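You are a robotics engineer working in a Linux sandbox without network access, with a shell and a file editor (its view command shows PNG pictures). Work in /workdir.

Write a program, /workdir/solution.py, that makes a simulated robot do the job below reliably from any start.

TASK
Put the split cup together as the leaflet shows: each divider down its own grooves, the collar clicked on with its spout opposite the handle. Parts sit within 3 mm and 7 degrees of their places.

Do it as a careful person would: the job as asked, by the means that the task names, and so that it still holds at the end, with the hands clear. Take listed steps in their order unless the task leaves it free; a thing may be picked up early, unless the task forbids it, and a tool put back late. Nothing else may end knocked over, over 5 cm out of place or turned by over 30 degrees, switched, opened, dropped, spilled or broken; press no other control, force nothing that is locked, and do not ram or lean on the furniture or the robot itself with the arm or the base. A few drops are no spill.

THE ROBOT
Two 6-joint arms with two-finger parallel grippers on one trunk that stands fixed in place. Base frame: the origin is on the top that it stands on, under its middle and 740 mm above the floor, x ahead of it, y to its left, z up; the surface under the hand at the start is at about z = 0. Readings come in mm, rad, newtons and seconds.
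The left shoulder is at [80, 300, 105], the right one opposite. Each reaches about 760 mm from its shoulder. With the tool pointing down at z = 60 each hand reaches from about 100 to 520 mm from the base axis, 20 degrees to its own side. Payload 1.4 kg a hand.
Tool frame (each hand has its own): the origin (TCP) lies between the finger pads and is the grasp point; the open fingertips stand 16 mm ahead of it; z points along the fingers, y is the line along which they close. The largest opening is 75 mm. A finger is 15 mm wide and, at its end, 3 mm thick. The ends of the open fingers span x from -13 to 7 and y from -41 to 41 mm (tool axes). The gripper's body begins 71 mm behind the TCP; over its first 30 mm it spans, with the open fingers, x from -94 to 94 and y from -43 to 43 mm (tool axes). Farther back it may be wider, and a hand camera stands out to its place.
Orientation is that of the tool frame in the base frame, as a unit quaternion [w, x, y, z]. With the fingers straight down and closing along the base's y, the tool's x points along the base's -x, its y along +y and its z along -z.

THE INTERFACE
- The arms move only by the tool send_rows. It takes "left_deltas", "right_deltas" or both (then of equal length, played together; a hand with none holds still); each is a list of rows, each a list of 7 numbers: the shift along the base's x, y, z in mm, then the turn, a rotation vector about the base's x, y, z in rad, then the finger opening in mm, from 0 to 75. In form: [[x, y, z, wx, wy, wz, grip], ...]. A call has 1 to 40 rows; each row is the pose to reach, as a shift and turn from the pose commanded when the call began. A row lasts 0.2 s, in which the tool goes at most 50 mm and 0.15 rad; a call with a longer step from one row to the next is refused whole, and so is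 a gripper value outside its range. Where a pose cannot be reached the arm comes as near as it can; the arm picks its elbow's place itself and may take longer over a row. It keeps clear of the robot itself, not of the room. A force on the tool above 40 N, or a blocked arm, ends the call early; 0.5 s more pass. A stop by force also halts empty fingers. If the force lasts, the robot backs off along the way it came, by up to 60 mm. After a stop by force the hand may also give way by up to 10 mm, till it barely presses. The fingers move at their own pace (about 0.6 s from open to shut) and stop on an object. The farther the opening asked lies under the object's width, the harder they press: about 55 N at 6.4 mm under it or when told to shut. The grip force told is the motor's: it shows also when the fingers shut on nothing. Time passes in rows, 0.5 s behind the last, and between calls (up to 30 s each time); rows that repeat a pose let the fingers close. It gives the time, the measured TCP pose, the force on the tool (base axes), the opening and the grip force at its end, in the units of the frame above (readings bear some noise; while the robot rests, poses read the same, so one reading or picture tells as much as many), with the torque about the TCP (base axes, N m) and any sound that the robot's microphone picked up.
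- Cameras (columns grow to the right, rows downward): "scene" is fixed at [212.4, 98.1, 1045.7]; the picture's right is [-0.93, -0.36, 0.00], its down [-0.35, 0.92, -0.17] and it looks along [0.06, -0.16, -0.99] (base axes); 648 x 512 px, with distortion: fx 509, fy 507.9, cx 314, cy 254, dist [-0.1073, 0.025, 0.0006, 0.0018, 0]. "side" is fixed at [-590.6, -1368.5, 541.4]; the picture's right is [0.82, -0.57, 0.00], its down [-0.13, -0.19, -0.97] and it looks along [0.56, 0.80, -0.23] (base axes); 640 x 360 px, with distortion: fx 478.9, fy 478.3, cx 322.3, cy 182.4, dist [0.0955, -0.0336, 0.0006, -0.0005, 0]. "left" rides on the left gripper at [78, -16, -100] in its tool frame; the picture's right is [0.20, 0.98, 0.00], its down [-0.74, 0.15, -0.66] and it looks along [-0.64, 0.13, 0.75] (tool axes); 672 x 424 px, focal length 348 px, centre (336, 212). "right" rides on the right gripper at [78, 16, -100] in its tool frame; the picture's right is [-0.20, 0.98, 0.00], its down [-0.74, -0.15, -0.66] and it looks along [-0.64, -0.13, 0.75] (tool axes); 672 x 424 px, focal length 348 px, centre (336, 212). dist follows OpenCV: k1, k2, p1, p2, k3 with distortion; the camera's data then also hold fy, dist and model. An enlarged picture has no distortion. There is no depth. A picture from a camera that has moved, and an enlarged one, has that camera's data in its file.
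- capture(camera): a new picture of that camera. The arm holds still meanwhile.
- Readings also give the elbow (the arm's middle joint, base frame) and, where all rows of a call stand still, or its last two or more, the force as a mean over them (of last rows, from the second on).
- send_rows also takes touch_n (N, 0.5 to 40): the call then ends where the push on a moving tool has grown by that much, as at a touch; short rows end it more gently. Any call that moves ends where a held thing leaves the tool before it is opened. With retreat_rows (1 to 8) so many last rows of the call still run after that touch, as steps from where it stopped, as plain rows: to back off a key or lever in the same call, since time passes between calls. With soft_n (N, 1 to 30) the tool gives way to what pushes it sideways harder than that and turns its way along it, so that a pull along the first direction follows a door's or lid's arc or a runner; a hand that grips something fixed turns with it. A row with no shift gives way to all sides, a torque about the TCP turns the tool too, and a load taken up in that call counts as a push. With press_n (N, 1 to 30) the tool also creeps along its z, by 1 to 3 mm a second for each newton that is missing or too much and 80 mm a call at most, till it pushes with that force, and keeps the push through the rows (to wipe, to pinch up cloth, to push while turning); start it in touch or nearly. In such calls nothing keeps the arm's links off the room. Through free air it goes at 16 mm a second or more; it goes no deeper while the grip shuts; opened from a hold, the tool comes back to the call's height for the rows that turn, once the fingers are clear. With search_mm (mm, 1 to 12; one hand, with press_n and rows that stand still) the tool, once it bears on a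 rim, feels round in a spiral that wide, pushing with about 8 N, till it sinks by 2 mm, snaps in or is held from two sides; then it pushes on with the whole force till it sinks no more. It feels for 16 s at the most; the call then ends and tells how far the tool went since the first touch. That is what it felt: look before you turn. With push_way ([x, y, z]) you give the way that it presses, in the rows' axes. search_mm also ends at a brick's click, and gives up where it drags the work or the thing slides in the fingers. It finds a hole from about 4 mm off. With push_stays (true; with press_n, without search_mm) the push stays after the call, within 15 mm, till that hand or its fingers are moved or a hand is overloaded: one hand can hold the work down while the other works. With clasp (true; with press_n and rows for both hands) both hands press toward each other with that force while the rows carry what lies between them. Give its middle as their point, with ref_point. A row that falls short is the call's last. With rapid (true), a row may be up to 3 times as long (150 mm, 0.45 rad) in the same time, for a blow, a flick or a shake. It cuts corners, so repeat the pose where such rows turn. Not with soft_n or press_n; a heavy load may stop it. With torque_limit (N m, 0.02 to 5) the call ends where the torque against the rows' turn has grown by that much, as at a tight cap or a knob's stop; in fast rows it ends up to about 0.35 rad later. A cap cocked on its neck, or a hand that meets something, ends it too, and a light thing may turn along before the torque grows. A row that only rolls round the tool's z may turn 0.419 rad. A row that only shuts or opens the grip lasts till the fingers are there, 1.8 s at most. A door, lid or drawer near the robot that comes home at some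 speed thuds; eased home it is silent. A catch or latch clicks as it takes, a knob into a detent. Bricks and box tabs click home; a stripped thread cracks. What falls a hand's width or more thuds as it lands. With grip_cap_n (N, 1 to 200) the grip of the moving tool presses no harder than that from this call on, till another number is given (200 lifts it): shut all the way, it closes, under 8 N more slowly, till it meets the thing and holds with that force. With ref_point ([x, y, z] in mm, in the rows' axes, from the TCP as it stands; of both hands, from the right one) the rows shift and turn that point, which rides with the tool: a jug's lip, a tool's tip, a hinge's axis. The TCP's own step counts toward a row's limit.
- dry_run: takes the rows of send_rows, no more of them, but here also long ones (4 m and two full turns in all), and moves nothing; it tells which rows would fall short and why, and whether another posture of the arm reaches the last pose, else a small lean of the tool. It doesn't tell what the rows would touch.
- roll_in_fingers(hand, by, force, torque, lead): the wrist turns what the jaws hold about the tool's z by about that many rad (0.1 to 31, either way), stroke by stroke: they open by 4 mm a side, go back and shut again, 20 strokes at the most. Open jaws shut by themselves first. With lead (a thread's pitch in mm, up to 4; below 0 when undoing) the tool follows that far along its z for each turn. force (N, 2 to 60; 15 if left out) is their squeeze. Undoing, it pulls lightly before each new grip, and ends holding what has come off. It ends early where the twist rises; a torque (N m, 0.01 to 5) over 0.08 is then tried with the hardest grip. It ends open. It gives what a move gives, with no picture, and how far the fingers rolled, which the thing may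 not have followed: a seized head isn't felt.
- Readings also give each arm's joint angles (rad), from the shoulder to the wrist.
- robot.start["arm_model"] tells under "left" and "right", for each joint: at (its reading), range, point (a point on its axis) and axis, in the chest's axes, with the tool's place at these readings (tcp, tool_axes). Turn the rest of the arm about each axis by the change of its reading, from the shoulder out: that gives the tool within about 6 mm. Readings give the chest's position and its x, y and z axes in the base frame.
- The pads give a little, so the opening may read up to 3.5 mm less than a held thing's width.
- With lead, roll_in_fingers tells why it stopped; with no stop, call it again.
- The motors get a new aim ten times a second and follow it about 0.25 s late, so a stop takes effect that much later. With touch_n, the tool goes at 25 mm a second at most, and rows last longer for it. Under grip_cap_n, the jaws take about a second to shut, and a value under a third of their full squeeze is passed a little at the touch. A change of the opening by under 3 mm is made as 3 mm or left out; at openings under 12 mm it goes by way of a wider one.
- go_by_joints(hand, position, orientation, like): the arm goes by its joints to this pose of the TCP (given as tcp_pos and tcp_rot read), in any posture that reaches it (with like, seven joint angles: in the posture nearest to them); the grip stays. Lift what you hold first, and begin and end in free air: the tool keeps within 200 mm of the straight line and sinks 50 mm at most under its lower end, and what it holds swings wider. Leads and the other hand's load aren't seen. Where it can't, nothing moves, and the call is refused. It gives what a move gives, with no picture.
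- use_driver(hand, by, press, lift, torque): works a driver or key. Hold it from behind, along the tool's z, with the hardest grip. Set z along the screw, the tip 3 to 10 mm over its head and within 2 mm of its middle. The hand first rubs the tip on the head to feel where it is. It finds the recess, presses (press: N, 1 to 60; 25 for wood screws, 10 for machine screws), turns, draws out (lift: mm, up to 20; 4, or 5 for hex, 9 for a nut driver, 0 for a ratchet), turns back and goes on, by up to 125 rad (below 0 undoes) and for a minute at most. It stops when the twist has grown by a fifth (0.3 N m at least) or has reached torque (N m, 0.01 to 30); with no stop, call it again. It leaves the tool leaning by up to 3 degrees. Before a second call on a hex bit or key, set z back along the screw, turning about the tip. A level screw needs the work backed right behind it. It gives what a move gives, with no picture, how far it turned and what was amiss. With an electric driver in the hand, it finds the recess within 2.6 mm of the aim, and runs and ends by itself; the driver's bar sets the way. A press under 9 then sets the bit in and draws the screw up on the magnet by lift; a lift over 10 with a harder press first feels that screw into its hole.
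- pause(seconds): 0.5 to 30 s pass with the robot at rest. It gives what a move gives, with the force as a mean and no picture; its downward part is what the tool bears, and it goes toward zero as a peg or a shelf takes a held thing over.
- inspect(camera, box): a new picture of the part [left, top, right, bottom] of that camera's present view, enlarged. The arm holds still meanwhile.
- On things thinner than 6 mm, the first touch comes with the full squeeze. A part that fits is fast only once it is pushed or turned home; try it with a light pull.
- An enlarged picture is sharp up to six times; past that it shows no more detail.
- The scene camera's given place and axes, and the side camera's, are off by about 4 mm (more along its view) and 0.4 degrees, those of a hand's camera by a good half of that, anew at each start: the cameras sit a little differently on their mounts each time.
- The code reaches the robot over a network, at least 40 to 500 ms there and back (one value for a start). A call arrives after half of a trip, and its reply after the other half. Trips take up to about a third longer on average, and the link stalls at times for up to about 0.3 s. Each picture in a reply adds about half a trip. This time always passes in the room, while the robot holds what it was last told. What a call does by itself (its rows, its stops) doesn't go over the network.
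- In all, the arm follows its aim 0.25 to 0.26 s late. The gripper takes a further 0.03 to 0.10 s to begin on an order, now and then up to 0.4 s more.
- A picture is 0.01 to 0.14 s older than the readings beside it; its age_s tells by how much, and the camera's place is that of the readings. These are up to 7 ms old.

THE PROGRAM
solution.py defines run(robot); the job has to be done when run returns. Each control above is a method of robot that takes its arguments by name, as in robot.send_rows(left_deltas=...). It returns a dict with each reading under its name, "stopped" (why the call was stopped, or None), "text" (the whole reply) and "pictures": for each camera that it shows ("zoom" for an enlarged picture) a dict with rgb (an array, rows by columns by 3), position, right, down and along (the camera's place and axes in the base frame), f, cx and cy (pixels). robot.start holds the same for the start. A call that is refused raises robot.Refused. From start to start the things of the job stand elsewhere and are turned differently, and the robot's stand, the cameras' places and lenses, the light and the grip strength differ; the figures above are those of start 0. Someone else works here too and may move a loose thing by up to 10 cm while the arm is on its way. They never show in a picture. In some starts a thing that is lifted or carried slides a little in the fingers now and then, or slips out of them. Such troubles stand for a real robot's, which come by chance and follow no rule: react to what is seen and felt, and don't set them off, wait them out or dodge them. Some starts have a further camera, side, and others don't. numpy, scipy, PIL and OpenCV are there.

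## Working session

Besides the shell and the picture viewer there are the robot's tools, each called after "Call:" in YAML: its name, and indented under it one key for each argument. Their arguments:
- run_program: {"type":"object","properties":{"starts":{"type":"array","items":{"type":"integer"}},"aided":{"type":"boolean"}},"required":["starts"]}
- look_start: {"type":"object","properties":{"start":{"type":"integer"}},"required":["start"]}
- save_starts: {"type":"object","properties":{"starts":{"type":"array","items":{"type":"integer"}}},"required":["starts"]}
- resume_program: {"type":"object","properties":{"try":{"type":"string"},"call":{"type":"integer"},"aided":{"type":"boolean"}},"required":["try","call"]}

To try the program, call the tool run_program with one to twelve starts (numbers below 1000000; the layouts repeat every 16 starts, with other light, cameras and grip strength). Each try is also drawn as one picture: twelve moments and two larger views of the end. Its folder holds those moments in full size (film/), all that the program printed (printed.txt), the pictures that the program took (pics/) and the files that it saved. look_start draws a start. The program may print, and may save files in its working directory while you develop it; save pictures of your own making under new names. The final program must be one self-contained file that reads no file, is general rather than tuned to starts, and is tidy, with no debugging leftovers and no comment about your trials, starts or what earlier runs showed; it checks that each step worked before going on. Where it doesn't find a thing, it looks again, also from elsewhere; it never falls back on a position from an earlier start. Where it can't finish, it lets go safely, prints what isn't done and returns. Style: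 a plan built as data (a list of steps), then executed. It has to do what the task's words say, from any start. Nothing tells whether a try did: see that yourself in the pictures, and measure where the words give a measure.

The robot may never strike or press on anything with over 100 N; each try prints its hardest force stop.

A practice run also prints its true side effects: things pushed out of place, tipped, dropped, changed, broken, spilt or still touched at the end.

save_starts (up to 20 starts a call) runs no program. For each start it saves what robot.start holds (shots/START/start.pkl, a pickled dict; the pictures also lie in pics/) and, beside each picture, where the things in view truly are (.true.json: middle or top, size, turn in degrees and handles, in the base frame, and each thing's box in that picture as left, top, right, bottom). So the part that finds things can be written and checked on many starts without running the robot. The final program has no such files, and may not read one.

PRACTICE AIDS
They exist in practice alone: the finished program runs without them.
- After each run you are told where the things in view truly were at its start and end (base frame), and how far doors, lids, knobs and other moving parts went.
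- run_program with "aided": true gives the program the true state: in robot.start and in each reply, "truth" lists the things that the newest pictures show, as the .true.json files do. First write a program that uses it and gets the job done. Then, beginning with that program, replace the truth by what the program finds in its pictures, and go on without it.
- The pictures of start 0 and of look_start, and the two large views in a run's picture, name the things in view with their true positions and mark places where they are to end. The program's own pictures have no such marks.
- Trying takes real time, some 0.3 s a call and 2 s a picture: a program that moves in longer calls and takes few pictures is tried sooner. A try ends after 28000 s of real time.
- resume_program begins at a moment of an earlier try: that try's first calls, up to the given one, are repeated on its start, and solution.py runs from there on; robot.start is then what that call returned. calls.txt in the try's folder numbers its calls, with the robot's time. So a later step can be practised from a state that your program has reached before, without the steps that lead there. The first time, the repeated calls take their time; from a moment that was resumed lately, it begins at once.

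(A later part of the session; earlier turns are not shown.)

```bash
cd /workdir && cat src/a_geom.py src/b_shape.py src/c_view.py
```

```text
"""Puts the split cup together: dividers, handle, collar and comb, in the leaflet's order."""
import copy
import itertools
from collections import Counter, namedtuple

import cv2
import numpy as np
from scipy.spatial import ConvexHull
from scipy.spatial.transform import Rotation

# ---------------------------------------------------------------- poses (4 x 4, mm)


def turn(vector):
    return cv2.Rodrigues(np.asarray(vector, float))[0]


def turn_of(matrix):
    return Rotation.from_matrix(matrix).as_rotvec()


def pose(place=(0, 0, 0), axes=None):
    result = np.eye(4)
    result[:3, 3] = place
    if axes is not None:
        result[:3, :3] = axes
    return result


def upright(x, y, z, yaw):
    return pose((x, y, z), turn((0, 0, yaw)))


def inv(frame):
    return pose(-frame[:3, :3].T @ frame[:3, 3], frame[:3, :3].T)


def apply(frame, points):
    return np.asarray(points, float) @ frame[:3, :3].T + frame[:3, 3]


def yaw_of(frame):
    return np.arctan2(frame[1, 0], frame[0, 0])


def tilt_of(frame):
    return np.arccos(np.clip(frame[2, 2], -1, 1))


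def wrap(angle):
    return (angle + np.pi) % (2 * np.pi) - np.pi


def unit(vectors):
    return vectors / np.maximum(np.linalg.norm(vectors, axis=-1, keepdims=True), 1e-9)


def gap(first, second):
    """Shift and turn that lead from the first pose to the second."""
    return second[:3, 3] - first[:3, 3], turn_of(second[:3, :3] @ first[:3, :3].T)


def moved(frame, shift=(0, 0, 0), spin=(0, 0, 0)):
    return pose(frame[:3, 3] + shift, turn(spin) @ frame[:3, :3])


def squared(frame):
    """The pose without the rounding errors that long chains of poses gather."""
    return pose(frame[:3, 3], turn(turn_of(frame[:3, :3])))


def flattened(frame):
    return upright(*frame[:2, 3], 0, yaw_of(frame))


def heading(angle):
    return np.array([np.cos(angle), np.sin(angle)])


# ---------------------------------------------------------------- edge models


def box(xs, ys, zs):
    return np.array([(x, y, z) for x in xs for y in ys for z in zs], float)


def bevelled(xs, ys, zs, bevel):
    low, high = np.array([xs, ys, zs], float).T
    return np.vstack([box(*zip(low + bevel * (1 - axis), high - bevel * (1 - axis))) for axis in np.eye(3)])


def mirrored(points, axis):
    result = np.array(points, float)
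    result[:, axis] *= -1
    return result


def ring_pieces(inner, outer, zs, count=24):
    angles = np.linspace(0, 2 * np.pi, count + 1)
    inner = inner / np.cos(np.pi / count)
    return [np.array([(r * np.cos(a), r * np.sin(a), z) for r in (inner, outer) for a in pair for z in zs])
            for pair in zip(angles, angles[1:])]


def circle(radius, z, count=72):
    angles = np.linspace(0, 2 * np.pi, count + 1)
    return np.c_[radius * np.cos(angles), radius * np.sin(angles), np.full(count + 1, z)]


class Solid:
    """A union of convex pieces, for telling what it contains and what it hides."""

    def __init__(self, pieces):
        self.pieces = [np.asarray(piece, float) for piece in pieces]
        planes = [np.unique(ConvexHull(piece).equations.round(5) + 0.0, axis=0) for piece in self.pieces]
        self.planes = np.vstack(planes).astype(np.float32)
        self.first = np.cumsum([0] + [len(p) for p in planes[:-1]])

    def heights(self, points):
        return np.asarray(points, np.float32) @ self.planes[:, :3].T + self.planes[:, 3]

    def distance(self, points):
        return np.maximum.reduceat(self.heights(points), self.first, axis=1).min(axis=1)

    def hides(self, points, eye, margin=-0.08):
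        start, end = self.heights(points) - margin, self.heights([eye]) - margin
        rate = end - start
        crossing = -start / np.where(np.abs(rate) < 1e-6, 1e-6, rate)
        enters = np.maximum.reduceat(np.where(rate <= -1e-6, crossing, 0), self.first, axis=1)
        leaves = np.minimum.reduceat(np.where(rate > -1e-6, crossing, 1), self.first, axis=1)
        return (np.minimum(leaves, 1) > np.maximum(enters, 0)).any(axis=1)


def hull_edges(piece):
    hull = ConvexHull(piece)
    for face, corners in enumerate(hull.simplices):
        for k, other in enumerate(hull.neighbors[face]):
            if other > face and hull.equations[face, :3] @ hull.equations[other, :3] < 0.985:
                yield piece[np.delete(corners, k)]


def spaced(edges, spacing):
    points, ways = [np.zeros((0, 3))], [np.zeros((0, 3))]
    for a, b in edges:
        count = int(round(np.linalg.norm(b - a) / spacing))
        points.append(a + np.outer((np.arange(count) + 0.5) / max(count, 1), b - a))
        ways.append(np.tile(unit(b - a), (count, 1)))
    return np.vstack(points), np.vstack(ways)


class Shape:
    """Points along the edges of a part. Pieces give edges and hide; fillers only hide; lines only show."""

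    def __init__(self, pieces=(), lines=(), fillers=(), spacing=2.0, plain=False):
        self.plain = plain
        self.solid = Solid([*pieces, *fillers])
        points, ways = spaced([edge for piece in self.solid.pieces[:len(pieces)] for edge in hull_edges(piece)], spacing)
        keep = self.sharp(points, ways)
        more, more_ways = spaced([pair for line in lines for pair in zip(line, line[1:])], spacing)
        outside = self.solid.distance(more) > -0.1 if len(more) else []
        self.points = np.vstack([points[keep], more[outside]])
        self.ways = np.vstack([ways[keep], more_ways[outside]])
        self.middle = (self.points.min(axis=0) + self.points.max(axis=0)) / 2
        self.bulk = self.points[ConvexHull(self.points).vertices]

    def joined(self, others):
        """This shape with others, given with their poses in its frame."""
        whole = copy.copy(self)
        whole.plain = self.plain and not others
        whole.solid = Solid(self.solid.pieces + [apply(at, piece) for shape, at in others for piece in shape.solid.pieces])
        whole.points = np.vstack([self.points, *[apply(at, shape.points) for shape, at in others]])
        whole.ways = np.vstack([self.ways, *[shape.ways @ at[:3, :3].T for shape, at in others]])
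        return whole

    def sharp(self, points, ways):
        """Drops what lies inside the part or on a seam between two of its pieces."""
        across = unit(np.cross(ways, (0.31, 0.53, 0.79)))
        up = np.cross(ways, across)
        angles = np.linspace(0, 2 * np.pi, 36, endpoint=False)
        filled = np.mean([self.solid.distance(points + 0.25 * (np.cos(a) * across + np.sin(a) * up)) < 1e-3
                          for a in angles], axis=0)
        return (np.abs(filled - 0.5) > 0.04) & (filled < 0.9)


# ---------------------------------------------------------------- pictures and fitting


class View:
    """A picture with its camera."""

    def __init__(self, picture):
        self.rgb = np.ascontiguousarray(picture['rgb'])
        axes = np.array([picture['right'], picture['down'], picture['along']], float).T
        self.frame = pose(picture['position'], Rotation.from_matrix(axes).as_matrix())
        self.focal = np.array([picture['f'], picture.get('fy', picture['f'])])
        self.centre = np.array([picture['cx'], picture['cy']]) - PIXEL_MIDDLE
        self.dist = np.array(picture.get('dist', np.zeros(5)), float)
        self.size = np.array(self.rgb.shape[1::-1])
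        self.tones = cv2.GaussianBlur(self.rgb.astype(np.float32) + 10, (0, 0), 0.8)

    @property
    def eye(self):
        return self.frame[:3, 3]

    def project(self, points):
        local = apply(inv(self.frame), points)
        flat = local[..., :2] / np.maximum(local[..., 2:], 1.0)
        if self.dist.any():
            k1, k2, p1, p2, k3 = self.dist
            x, y = flat[..., 0], flat[..., 1]
            r2 = np.minimum(x * x + y * y, 1.2)
            gain = 1 + r2 * (k1 + r2 * (k2 + r2 * k3))
            flat = np.stack([x * gain + 2 * p1 * x * y + p2 * (r2 + 2 * x * x),
                             y * gain + p1 * (r2 + 2 * y * y) + 2 * p2 * x * y], axis=-1)
        return flat * self.focal + self.centre

    def on_level(self, pixels, z):
        """Where the rays through these pixels meet the height z."""
        flat = (np.asarray(pixels, float).reshape(-1, 2) - self.centre) / self.focal
        flat = cv2.undistortPoints(flat[:, None], np.eye(3), self.dist)[:, 0]
        rays = np.c_[flat, np.ones(len(flat))] @ self.frame[:3, :3].T
        return self.eye + rays * ((z - self.eye[2]) / rays[:, 2:])

    def within(self, pixels, margin=0):
        return ((pixels >= margin) & (pixels <= self.size - 1 - margin)).all(axis=-1)

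    def scale(self, point):
        """Pixels to a millimetre at that point."""
        return self.focal[0] / max((point - self.eye) @ self.frame[:3, 2], 60.0)


PIXEL_MIDDLE = 0.5
TONE_GAIN = 115.0


def sample(image, pixels):
    pixels = pixels.astype(np.float32)
    return cv2.remap(image, pixels[..., 0], pixels[..., 1], cv2.INTER_LINEAR, borderMode=cv2.BORDER_REPLICATE)


def outline(view, shape, frame, covers=()):
    """The edge points of a shape that the view shows: their indices, pixels and normals in the picture."""
    points = apply(frame, shape.points)
    pixels = view.project(points)
    ways = view.project(points + shape.ways @ frame[:3, :3].T * 0.1) - pixels
    lengthwise = np.linalg.norm(ways, axis=1) > 0.025 * view.scale(apply(frame, shape.middle))
    seen = np.flatnonzero(view.within(pixels, 3) & lengthwise)
    for solid, place, margin in [(shape.solid, frame, -0.08), *covers]:
        if len(seen):
            seen = seen[~solid.hides(apply(inv(place), points[seen]), apply(inv(place), view.eye), margin)]
    ways = unit(ways[seen])
    return seen, pixels[seen], np.c_[-ways[:, 1], ways[:, 0]]


def filled_sides(view, shape, frame, seen):
    """For each edge point, whether the shape shows ahead of its normal and behind it."""
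    eye, points = apply(inv(frame), view.eye), shape.points[seen]
    aside = 0.4 * unit(np.cross(points - eye, shape.ways[seen]))
    return [shape.solid.hides(eye + 1.5 * (points + side - eye), eye, 0) for side in (aside, -aside)]


def profiles(view, pixels, normals, reach):
    """The colours along each normal, from reach pixels behind its point to as many ahead."""
    lines = pixels[:, None] + np.arange(-reach, reach + 1)[None, :, None] * normals[:, None]
    along = np.c_[normals[:, 1], -normals[:, 0]]
    return np.mean([sample(view.tones, lines + k * along[:, None]) for k in (-3, -1.5, 0, 1.5, 3)], axis=0)


def edges_across(profile):
    """Offsets and strengths of the steps in colour along each profile, leaving out two pixels at each end."""
    steps = (profile[:, 2:] - profile[:, :-2]) / 2
    slope, contrast = np.linalg.norm(steps, axis=2), np.linalg.norm(steps / profile[:, 1:-1], axis=2)[:, 1:-1] * TONE_GAIN
    before, here, after = slope[:, :-2], slope[:, 1:-1], slope[:, 2:]
    peak = (here > before) & (here >= after)
    fine = 0.5 * (before - after) / np.minimum(before - 2 * here + after, -1e-6)
    strength = np.where(peak, contrast ** 2 / (contrast ** 2 + EDGE_CONTRAST ** 2), 0)
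    return np.arange(peak.shape[1]) - peak.shape[1] // 2 + np.where(peak, fine, 0), strength ** 2


def paint_match(profile, ahead, behind):
    """For a part of one colour: how well the two sides of each step agree with where that colour has to be."""
    light = np.log(profile).mean(axis=2, keepdims=True)
    colours = np.dstack([np.log(profile) - light, light])
    middle = colours.shape[1] // 2
    paint = np.median(np.vstack([colours[ahead, middle + 4:], colours[behind, :middle - 3]]), axis=(0, 1))
    vivid = np.linalg.norm(paint[:3])
    like = np.exp(-np.square((colours - paint) / [*[0.15 + 0.4 * vivid] * 3, 0.7 + 1.5 * vivid]).sum(axis=2) ** 2)
    inside = np.maximum(like, 0.6 * np.clip((profile.max(axis=2) - GLARE) / 40, 0, 1))
    return np.prod([np.where(filled[:, None], inside[:, side], 1 - 0.9 * like[:, side])
                    for filled, side in ((ahead, slice(4, None)), (behind, slice(-4)))], axis=0)


GLARE = 200.0
EDGE_CONTRAST = 3.0
CREASE_WORTH = 0.25
FINE = (1.0, 0.5, 0.3)
# How much of a thing's edges has to be found.
SURE_SHARE, LEAST_SHARE, LEAST_SHARE_NEAR, LEAST_SHARE_HELD, LEAST_SHARE_SEATED = 0.72, 0.6, 0.5, 0.43, 0.3


def fit(views, shape, frame, spread, covers=(), blur=(2.0, *FINE), prior=None):
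    """Moves a shape onto the edges in the views. Spread is how far it may lie from the prior pose: along its
    own x, y, z in mm and about them in rad. Blur is the stages' tolerance in mm. Gives the pose and the share
    of its edges that were found."""
    prior = frame if prior is None else prior
    axes = np.kron(np.eye(2), prior[:3, :3])
    stiffness = axes / np.square(spread) @ axes.T
    share = 0.0
    for width in blur:
        found = []
        for view in views:
            seen, pixels, normals = outline(view, shape, frame, covers)
            if len(seen) > 8:
                sigma = max(width * view.scale(apply(frame, shape.middle)), 0.7)
                profile = profiles(view, pixels, normals, int(3 * sigma + 4))
                (offsets, strength), (ahead, behind) = edges_across(profile), filled_sides(view, shape, frame, seen)
                if shape.plain:
                    strength *= paint_match(profile, ahead, behind)
                found.append((view, shape.points[seen], pixels, normals, sigma, offsets, strength,
                              np.where(ahead & behind, CREASE_WORTH, 1.0)))
        if not found:
            return frame, 0.0
        for _ in range(8):
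            middle = apply(frame, shape.middle)
            pull = np.r_[apply(prior, shape.middle) - middle, gap(frame, prior)[1]]
            matrix, vector, shares = stiffness.copy(), stiffness @ pull, []
            for view, local, pixels, normals, sigma, offsets, strength, worth in found:
                points = apply(frame, local)
                now = view.project(points)
                misses = offsets - ((now - pixels) * normals).sum(axis=1)[:, None]
                weights = strength * np.exp(-0.5 * (misses / sigma) ** 2)
                total = weights.sum(axis=1)
                trust = total / (total + 0.1)
                miss = (weights * misses).sum(axis=1) / np.maximum(total, 1e-9)
                rates = np.stack([((view.project(points + 0.01 * axis) - now) * normals).sum(axis=1) * 100
                                  for axis in np.eye(3)], axis=1)
                rates = np.c_[rates, np.cross(points - middle, rates)]
                weighted = rates * (worth * trust / (2 * sigma ** 2))[:, None]
                matrix += weighted.T @ rates
                vector += weighted.T @ miss
                shares.append((worth @ trust, worth.sum()))
            step = np.linalg.solve(matrix, vector)
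            frame = pose(middle + step[:3], turn(step[3:])) @ pose(-middle) @ frame
            share = np.divide(*np.sum(shares, axis=0))
    return frame, share


BEARINGS = 12


def edge_maps(view, shrink, slack):
    """For each bearing of a normal, how much each spot of the shrunk picture looks like such an edge."""
    tones = cv2.resize(np.log(view.tones) * TONE_GAIN, None, fx=1 / shrink, fy=1 / shrink, interpolation=cv2.INTER_AREA)
    dx, dy = (cv2.Sobel(tones, cv2.CV_32F, *order) / 8 for order in ((1, 0), (0, 1)))
    xx, xy, yy = (cv2.GaussianBlur((a * b).sum(axis=2), (0, 0), 0.7) for a, b in ((dx, dx), (dx, dy), (dy, dy)))
    power, bearing = np.hypot(xx - yy, 2 * xy), np.arctan2(2 * xy, xx - yy)
    strength = power / (power + EDGE_CONTRAST ** 2)
    maps = [strength * np.cos(bearing - 2 * np.pi * k / BEARINGS).clip(0) ** 3 for k in range(BEARINGS)]
    maps = [cv2.GaussianBlur(m, (0, 0), slack) for m in maps]
    return [m - 0.7 * cv2.GaussianBlur(m, (0, 0), 4 * slack + 3) for m in maps]


def search(view, shape, frames, reach, covers=(), grain=1.5, best=4):
    """Slides each guess over the picture by up to reach mm. Gives the best as (score, guess, from, to),
    the last two being the pixels of the shape's middle."""
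    scale = view.scale(apply(frames[0], shape.middle))
    shrink = max(1.0, scale * grain / 1.5)
    span = int(reach * scale / shrink) + 1
    maps = [np.pad(m, span + 1) for m in edge_maps(view, shrink, max(0.8, 0.6 * grain * scale / shrink))]
    results = []
    for frame in frames:
        _, pixels, normals = outline(view, shape, frame, covers)
        if len(pixels) < 20:
            continue
        every = len(pixels) // 500 + 1
        spots = np.round((pixels[::every] + 0.5) / shrink - 0.5).astype(int) + 1
        bins = np.round(np.arctan2(normals[::every, 1], normals[::every, 0]) / np.pi * BEARINGS).astype(int) % BEARINGS
        weights = np.bincount(bins, minlength=BEARINGS).clip(3) ** -0.5
        score = np.zeros((2 * span + 1, 2 * span + 1), np.float32)
        for (u, v), k in zip(spots, bins):
            score += weights[k] * maps[k][v:v + 2 * span + 1, u:u + 2 * span + 1]
        score /= weights[bins].sum()
        start = view.project(apply(frame, shape.middle))
        for _ in range(2):
            v, u = np.unravel_index(score.argmax(), score.shape)
            results.append((float(score[v, u]), frame, start, start + (np.array([u, v]) - span) * shrink))
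            cv2.circle(score, (int(u), int(v)), 4, -1, -1)
    return sorted(results, key=lambda result: -result[0])[:best]


def swung(view, frame, start, end):
    """The pose turned about the camera so that what showed at one pixel shows at the other."""
    a, b = (unit(view.on_level(pixel, view.eye[2] - 1)[0] - view.eye) for pixel in (start, end))
    return pose(view.eye, turn(np.cross(a, b))) @ pose(-view.eye) @ frame


def rolled(view, frame, middle, angle):
    return pose(view.eye, turn(unit(middle - view.eye) * angle)) @ pose(-view.eye) @ frame


def slid(view, frame, start, end, middle):
    """The pose shifted likewise, without turning."""
    return moved(frame, apply(swung(view, frame, start, end), middle) - apply(frame, middle))


def sighted(view, shape, guesses, reach, spread, covers=(), swing=False):
    """The best pose in space for a shape near the guesses, and the share of its edges found there."""
    depths = np.outer((0, -1, 1), spread[0] * unit(apply(guesses[0], shape.middle) - view.eye))
    hits = [(*hit, depth) for depth in depths
            for hit in search(view, shape, [moved(guess, depth) for guess in guesses], reach, covers)]
    results = []
    for _, *hit, depth in sorted(hits, key=lambda hit: -hit[0])[:10 if swing else 4]:
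        if len(results) < 3 or max(result[1] for result in results) < SURE_SHARE:
            start = swung(view, *hit) if swing else slid(view, *hit, shape.middle)
            prior = moved(start, -depth)
            results.append((*fit([view], shape, start, spread, covers, prior=prior), prior))
    if not results:
        return guesses[0], 0.0
    frame, share, prior = max(results, key=lambda result: result[1])
    return max((frame, share), fit([view], shape, frame, spread, covers, prior=prior), key=lambda result: result[1])
```

```bash
cd /workdir && cat src/d_parts.py src/e_arm.py
```

```text
# ---------------------------------------------------------------- the parts, each in its own frame
# Origins lie at the foot. In the finished cup all x axes point from the handle to the spout.

GROOVE_PITCH = 17.0
RIM = 95.0


def both_sides(pieces, axis=1):
    return [side for piece in pieces for side in (piece, mirrored(piece, axis))]


def cup_shape():
    ribs = []
    for groove, end in ((0, 44.2), (1, 40.65), (-1, 40.65), (2, 29.4), (-2, 29.4)):
        for side in (-1, 1):
            wall = np.sqrt(51.4 ** 2 - (groove * GROOVE_PITCH + side * 3.25) ** 2)
            profile = ((2, 5.2), (4.5, 5.2), (2, 87.3), (4.5, 91.3))
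            ribs.append(np.array([(x, groove * GROOVE_PITCH + side * y, z) for x in (end, wall) for y, z in profile]))
    neck = np.vstack([box((-52, -58.2), (-3.5, 3.5), (20, 90.1)), box((-52, -58.2), (-1, 1), (94.8,))])
    head = np.vstack([box((-58.1, -62.2), (-8, 8), (20, 74.2)), box((-59, -61.2), (-4, 4), (82,))])
    stop = box((-52, -68.1), (-12, 12), (14.9, 19.9))
    return Shape([*both_sides(ribs, 0), neck, head, stop],
                 [circle(53.1, RIM), circle(50, RIM), circle(53.1, 2)], spacing=3.0)


def plate(corners, thickness):
    return np.array([(side * x, y, z) for x, z in corners for side in (-1, 1) for y in (-thickness / 2, thickness / 2)])


def divider_shape(half):
    return Shape([plate(((half - 3, 0.2), (half, 4), (half, 83.8)), 2.9),
                  plate(((14.8, 83.8), (14.8, 105), (13.9, 106.9), (12, 107.8)), 2.9)], spacing=1.5, plain=True)


def rack_shape():
    bounds = [-100, *[slot + side * 2.1 for slot in RACK_SLOTS for side in (-1, 1)], 100]
    blocks = [box((-59.6, 59.6), bounds[k:k + 2], (8, 26.8)) for k in range(0, len(bounds), 2)]
    return Shape([box((-59.6, 59.6), (-100, 100), (0, 8)), *blocks], spacing=3.0)


def handle_shape():
    channel = both_sides([box((19.9, 27.95), (8.9, 11.95), (1.25, 63.35)), box((25.3, 27.95), (4.2, 8.9), (1.25, 63.35))])
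    bars = [bevelled((-27.95, 19.8), (-9.1, 9.1), zs, 2.5) for zs in ((0.05, 11.05), (52.75, 63.45))]
    return Shape([box((17.25, 19.9), (-11.95, 11.95), (1.25, 63.35)), *channel, *bars,
                  bevelled((-27.95, -13.75), (-9.1, 9.1), (0.05, 63.45), 2.5)], spacing=1.5, plain=True)


def collar_shape():
    wall = box((44.3, 71.9), (20, 23), (14, 27.9))
    nose = np.vstack([box((71.9,), (20, 23), (14, 27.9)), box((90,), (8.9, 12), (14, 18))])
    floor = np.array([(x, side * y, z) for x, y in ((50, 23), (71.9, 23), (90, 12)) for side in (-1, 1) for z in (11, 14)])
    profile = ((3, 14), (5.5, 14), (3, 24.8), (5.5, 27.9), (4.8, 27.9))
    ribs = [np.array([(62 + side * x, y, z) for y in (16.5, 20) for x, z in profile]) for side in (-1, 1)]
    top = circle(58, 14)
    lines = [top[5:34], top[39:68], circle(58, 0), circle(45, 14), circle(45, 11)]
    fillers = ring_pieces(45.1, 57.9, (11, 14)) + ring_pieces(54, 57.9, (0, 11))
    return Shape([floor, box((-67, -55), (-12, 12), (11, 14)), *both_sides([wall, nose, *ribs])], lines, fillers,
                 plain=True)


def comb_shape():
    tooth = np.vstack([box((-2.5, 2.5), (-2.5, 2.5), (2.9, 12.3)), box((-1.25, 1.25), (-1.25, 1.25), (0,))])
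    return Shape([box((-2.5, 2.5), (-19, 19), (12.3, 31.8)), *[tooth + (0, 8.55 * k, 0) for k in range(-2, 3)]],
                 spacing=1.0, plain=True)


def holder_shape():
    return Shape([box((-16.2, 16.2), (-25.2, 25.2), (0, 8)), *both_sides([box((3.2, 16.2), (-25.2, 25.2), (8, 19.2))], 0)],
                 spacing=1.5)


def leaflet_shape():
    return Shape([np.vstack([box((-210, 210), (-96, -94), (1,)), box((-210, 210), (54, 56), (262,))])], spacing=8.0)


def hand_solid(opening):
    """Fingers and body in the tool frame."""
    sections = [box((wing, 8), (0, thickness), (z,))
                for z, wing, thickness in ((16, -7, 3), (-3, -19, 6.5), (-26, -41, 13), (-42, -66, 20), (-51, -90, 24), (-62, -90, 24))]
    finger = [np.vstack(pair) + (0, opening / 2, 0) for pair in zip(sections, sections[1:])]
    return Solid([*both_sides(finger), box((-94, 18), (-48, 48), (-62, -100))])


RACK_SLOTS = (-84, -42, 0, 42, 84)
CUP, RACK, HANDLE, COLLAR = cup_shape(), rack_shape(), handle_shape(), collar_shape()
COMB, HOLDER, LEAFLET = comb_shape(), holder_shape(), leaflet_shape()
CUP_WALL = Solid(ring_pieces(50, 53, (0, RIM - 1)))
DIVIDERS = {'purple': divider_shape(48.75), 'teal': divider_shape(45.25), 'pink': divider_shape(34.15)}

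# ---------------------------------------------------------------- the arms

JOINTS = [0, 1, 3, 4, 5, 6]
FRICTION_LAG = np.array([5, 9, 10, 7, 6, 7]) * 1e-3
STIFFNESS = np.array([80, 80, 80, 35, 10, 10]) * 1e3
OPEN = 75.0
PADS, TIPS = 6.0, 16.0
BACK_OFF = 50.0
ELBOW, WRIST, ELBOW_STRAIGHT = 2, 3, 0.22
FINGERTIP_BALLS, ARM_BALLS = slice(9, 15), 33
DOWN = np.diag([-1.0, 1.0, -1.0])


class Trouble(Exception):
    """A step did not work."""


class Dropped(Trouble):
    """The hand has lost what it held."""


def hand_axes(yaw, pitch):
    """Fingers down, then leaning by pitch toward the heading yaw."""
    return turn((0, 0, yaw)) @ turn((0, -pitch, 0)) @ DOWN


def between(first, second, count):
    shift, spin = gap(first, second)
    return [moved(first, shift * k / count, spin * k / count) for k in range(1, count + 1)]


class Arm:
    """One arm. 'Read' poses are the motors'; 'true' poses have the error that the cameras have shown added."""

    def __init__(self, robot, side):
        self.robot, self.side = robot, side
        start = robot.start
        model, chest = start['arm_model'][side], np.array(start['chest position'])
        self.zero = np.array(model['at'])[JOINTS]
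        self.limits = np.array(model['range'])[JOINTS]
        self.limits[ELBOW, 0] = ELBOW_STRAIGHT + 0.05
        self.pivots = np.array(model['point'])[JOINTS] + chest
        self.axes = unit(np.array(model['axis'])[JOINTS])
        self.zero_tool = pose(model['tcp'] + chest, Rotation.from_matrix(np.array(model['tool_axes']).T).as_matrix())
        self.base = self.pivots[0, :2]
        self.joints, self.heard = self.zero, ''
        self.note(start)
        self.aim = self.read
        self.camera = View(start['pictures'][side])
        self.mount = inv(self.read) @ self.camera.frame
        self.opening = min(self.width, OPEN)
        self.load = np.zeros((0, 3))
        self.lag, self.bias = np.zeros(6), np.zeros(6)
        self.error, self.learned_at = np.zeros(15), None
        self.doubt = np.diag(np.square([0.02, 0.02, 0.02, 0.05, 0.03, 0.03, 3, 3, 3, 12, 12, 8, 0.01, 0.01, 0.01]))

    # -- kinematics

    def links(self, joints):
        """How each link has moved from the model's posture, for a list of postures."""
        joints = np.atleast_2d(joints)
        chain, result = np.tile(np.eye(4), (len(joints), 1, 1)), []
        for k in range(6):
            cross = np.cross(np.eye(3), self.axes[k])
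            angle = (joints[:, k] - self.zero[k])[:, None, None]
            step = np.tile(np.eye(4), (len(joints), 1, 1))
            step[:, :3, :3] += np.sin(angle) * cross + (1 - np.cos(angle)) * (cross @ cross)
            step[:, :3, 3] = self.pivots[k] - step[:, :3, :3] @ self.pivots[k]
            chain = chain @ step
            result.append(chain)
        return np.stack(result, axis=1)

    def tools(self, joints):
        return self.links(joints)[:, -1] @ self.zero_tool

    def rates(self, joints):
        """The tool's pose and its Jacobian."""
        links = self.links(joints)[0]
        tool = links[-1] @ self.zero_tool
        axes = np.einsum('kij,kj->ki', links[:, :3, :3], self.axes)
        pivots = np.einsum('kij,kj->ki', links[:, :3, :3], self.pivots) + links[:, :3, 3]
        return tool, np.vstack([np.cross(axes, tool[:3, 3] - pivots).T, axes.T])

    def swing(self, way):
        """The first joint's angle that turns the arm toward a way on the table."""
        ahead = self.zero_tool[:2, 3] - self.base - 100 * self.zero_tool[:2, 2]
        return self.zero[0] + wrap(np.arctan2(*way[::-1]) - np.arctan2(*ahead[::-1])) * np.sign(self.axes[0, 2])

    def solve(self, read, seed=None):
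        """Joint angles for a read pose, or None."""
        if seed is None:
            seed = (self.swing(read[:2, 3] - self.base - 100 * read[:2, 2]), 0.3, 1.4, 1.2, 1.57, 0)
        joints, weights = np.array(seed, float), np.array([1, 1, 1, 200, 200, 200])
        for _ in range(30):
            tool, jacobian = self.rates(joints)
            miss, jacobian = np.concatenate(gap(tool, read)) * weights, jacobian * weights[:, None]
            if np.abs(miss).max() < 0.02:
                return joints
            step = np.linalg.solve(jacobian.T @ jacobian + 50 * np.eye(6), jacobian.T @ miss)
            joints += step * min(1, 0.6 / np.abs(step).max())
        return None

    def room(self, joints):
        """How far the nearest joint is from its end."""
        return np.minimum(joints - self.limits[:, 0], self.limits[:, 1] - joints).min()

    def posture(self, true, seed=None, room=0.04):
        """Joint angles that bring the hand to a true pose, or None."""
        joints = self.solve(true, seed) if seed is None else seed
        for _ in range(2):
            if joints is not None:
                offset = self.error_rates(joints) @ self.error
                joints = self.solve(moved(true, -offset[:3], -offset[3:]), joints)
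        return joints if joints is not None and self.room(joints) >= room else None

    def relaxed(self, true, seed=None):
        """The pose, leaning outward by as much as the wrist needs to keep off its end."""
        axis = np.cross(unit(np.r_[true[:2, 3] - self.base, 0]), (0, 0, 1))
        for _ in range(3):
            seed = self.posture(true, seed, room=-1)
            excess = 0 if seed is None else seed[WRIST] - self.limits[WRIST, 1] + 0.13
            if excess < 0.01:
                break
            true = moved(true, spin=min(excess, 0.25) * axis)
        return true

    def backed(self, hold, distance=BACK_OFF, seed=None):
        return self.relaxed(hold @ pose((0, 0, -distance)), seed)

    # -- the error of the readings: offsets of the joints, of the tool and of the whole arm

    def error_rates(self, joints):
        tool, jacobian = self.rates(joints)
        return np.hstack([jacobian, np.vstack([tool[:3, :3], np.zeros((3, 3))]), np.eye(6)])

    def true_pose(self, joints):
        offset = self.error_rates(joints) @ self.error
        return moved(self.tools(joints)[0], offset[:3], offset[3:])

    @property
    def frame(self):
        """The true pose of the hand."""
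        offset = self.error_rates(self.joints) @ self.error
        return moved(self.read, offset[:3], offset[3:])

    def way_since_learning(self):
        if self.learned_at is None:
            return 2.0
        shift, spin = gap(self.learned_at, self.read)
        return min(np.linalg.norm(shift) / 200 + np.linalg.norm(spin), 1.5)

    def learn(self, true):
        """Takes in that the hand was seen to be at this pose."""
        self.doubt[9:, 9:] += np.diag(np.square([2.5] * 3 + [0.008] * 3)) * (0.3 + self.way_since_learning())
        rates = self.error_rates(self.joints)
        noise = np.diag(np.square([0.1] * 3 + [0.0005] * 3))
        gain = self.doubt @ rates.T @ np.linalg.inv(rates @ self.doubt @ rates.T + noise)
        self.error += gain @ (np.concatenate(gap(self.read, true)) - rates @ self.error)
        self.doubt -= gain @ rates @ self.doubt
        self.learned_at = self.read

    # -- the room that the arm takes

    def balls(self, joints, opening=None):
        """Centres, for each posture, and radii of balls that cover the arm, the hand and its load."""
        links = self.links(joints)
        ends = np.einsum('nkij,kj->nki', links[..., :3, :3], self.pivots) + links[..., :3, 3]
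        centres = [ends[:, k] + (ends[:, k + 1] - ends[:, k]) * share
                   for k, shares in ((1, (0.4, 0.7)), (2, (0, 0.25, 0.5, 0.75)), (3, (0, 1)), (4, (1,))) for share in shares]
        half = (self.opening if opening is None else opening) / 2
        finger = [(0, half + 1, 11, 7), (-5, half + 3, -3, 12), (-10, half + 6, -20, 17), (-9, half + 10, -43, 18),
                  (-36, half + 8, -40, 16), (-60, half + 9, -52, 14), (-80, half + 9, -57, 12),
                  (-4, 24, -76, 25), (-40, 24, -76, 25), (-74, 24, -72, 21)]
        camera = self.mount[:3, 3]
        hand = np.array([*[side for ball in finger for side in (ball, mirrored([ball], 1)[0])], (-74, 0, -96, 25),
                         (*camera + (5, 0, -9), 22), (48, camera[1] * 0.7, -116, 14), (18, camera[1] * 0.3, -118, 16)])
        local = np.vstack([hand[:, :3], self.load])
        offset = self.error_rates(np.atleast_2d(joints)[-1]) @ self.error
        tools = links[:, -1] @ self.zero_tool
        held = local @ (turn(offset[3:]) @ tools[:, :3, :3]).transpose(0, 2, 1) + tools[:, None, :3, 3] + offset[:3]
        radii = np.r_[[45, 45, 55, 50, 50, 50, 48, 42, 40], hand[:, 3], np.zeros(len(self.load))]
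        return np.concatenate([np.stack(centres, axis=1), held], axis=1), radii

    # -- moving

    def note(self, reply):
        w, x, y, z = reply[self.side + '_tcp_rot']
        self.read = pose(reply[self.side + '_tcp_pos'], Rotation.from_quat([x, y, z, w]).as_matrix())
        joints = np.array(reply[self.side + '_joint angles'])[JOINTS]
        exact = self.solve(self.read, joints)
        self.joints = joints if exact is None else exact
        self.width = reply[self.side + '_width']
        self.force = np.array(reply[self.side + '_force'])
        self.heard += reply.get('heard', '')

    def rows(self, aims):
        rows, last = [], np.zeros(3)
        for aim in aims:
            shift, spin = gap(self.aim, aim)
            last = min(spin, spin - 2 * np.pi * unit(spin), key=lambda way: np.linalg.norm(way - last) + 1e-6 * (way @ way))
            rows.append([*map(float, (*shift, *last, self.opening))])
        return {self.side + '_deltas': rows}

    def meets_body(self, postures):
        """Whether the robot's own guard against itself would stop the arm at one of these postures."""
        lead = np.linspace(self.joints, postures[0], 8)[1:-1]
        text = self.robot.dry_run(**self.rows(self.tools(np.vstack([lead, postures]))))['text']
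        return any(f"row {len(lead) + k + 1}: the arm would meet the robot's body" in text for k in range(len(postures)))

    def send(self, aims, **limits):
        """Plays commanded poses. Gives the last reply."""
        steps = []
        for aim in aims:
            last = steps[-1] if steps else self.aim
            shift, spin = gap(last, aim)
            steps += between(last, aim, int(max(np.linalg.norm(shift) / 48, np.linalg.norm(spin) / 0.145)) + 1)
        for first in range(0, len(steps), 40):
            chunk = steps[first:first + 40]
            reply = self.robot.send_rows(**self.rows(chunk), **limits)
            self.note(reply)
            self.aim = chunk[-1]
            if reply['stopped'] or 'out of reach' in reply['text']:
                self.aim, self.lag, self.bias = self.read, np.zeros(6), np.zeros(6)
                break
        if len(self.load) and self.width < 0.5:
            raise Dropped('the fingers are empty')
        return reply

    def follow(self, path, **limits):
        """Runs through postures, leading each joint by what its friction holds it back."""
        aims, last = [], self.joints
        for joints in path:
            self.lag = np.clip(self.lag + 6 * (joints - last), -FRICTION_LAG, FRICTION_LAG)
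            aims.append(joints + self.lag + self.bias)
            last = joints
        return self.send(self.tools(np.array(aims)), **limits)

    def follow_free(self, path, gain=0.5):
        """The same in free air, where it has to arrive."""
        reply = self.follow(path)
        if reply['stopped'] or 'out of reach' in reply['text']:
            raise Trouble(f"the {self.side} arm stopped short: {reply['stopped'] or 'out of reach'}")
        self.bias = np.clip(self.bias + gain * (path[-1] - self.joints), -0.03, 0.03)
        return reply

    def line(self, goal, step):
        """Postures along the straight way to a true pose."""
        shift, spin = gap(self.frame, goal)
        count = int(max(np.linalg.norm(shift) / step, np.linalg.norm(spin) / 0.1)) + 1
        path = [self.joints]
        for waypoint in between(self.frame, goal, count):
            path.append(self.posture(waypoint, path[-1], room=0.015))
            if path[-1] is None:
                raise Trouble(f'the {self.side} arm cannot reach there')
        return path[1:]

    def glide(self, goal, step=10.0):
        return self.follow_free(self.line(goal, step), gain=0.3)

    def ease(self, goal, back):
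        """Backs off and comes in to a pose. Each joint arrives the same way round every time, so that its
        friction and play repeat and can be aimed off for."""
        end = self.posture(goal, self.joints, room=0.015)
        start = self.posture(moved(goal, back), self.joints, room=-1)
        if end is None or start is None:
            raise Trouble(f'the {self.side} arm cannot reach there')
        run_up = np.copysign(np.maximum(np.abs(start - end), 2.5 * FRICTION_LAG), start - end + 0.3 * FRICTION_LAG)
        run_up = np.clip(end + run_up, self.limits[:, 0] + 0.012, self.limits[:, 1] - 0.012) - end
        self.follow_free([end + share * run_up for share in (1, 1, 0.8, 0.6, 0.4, 0.2, 0.1, 0)], gain=0.5)

    def press(self, forces):
        """Pushes straight down with the fingertips, harder and harder until something snaps.
        Each joint is aimed off by what it gives under that load, so that the tips do not skid."""
        down = np.array([0, 0, -1.0])
        give = self.rates(self.joints)[1].T @ np.r_[down, np.cross(TIPS * self.read[:3, 2], down)] / STIFFNESS
        rest, last = self.joints + self.bias, 0.0
        for force in forces:
            reply = self.send(self.tools(rest + np.outer([*np.linspace(last, force, 4)[1:], force], give)))
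            last = 0.0 if reply['stopped'] else force
            if 'snap' in self.heard or reply['stopped'] or self.force[2] > 33:
                break
        self.send(self.tools(rest + np.outer(np.linspace(last, 0, 6), give)))

    def grip(self, opening):
        self.opening = opening
        for _ in range(3):
            if not self.send([self.aim])['stopped']:
                break
```

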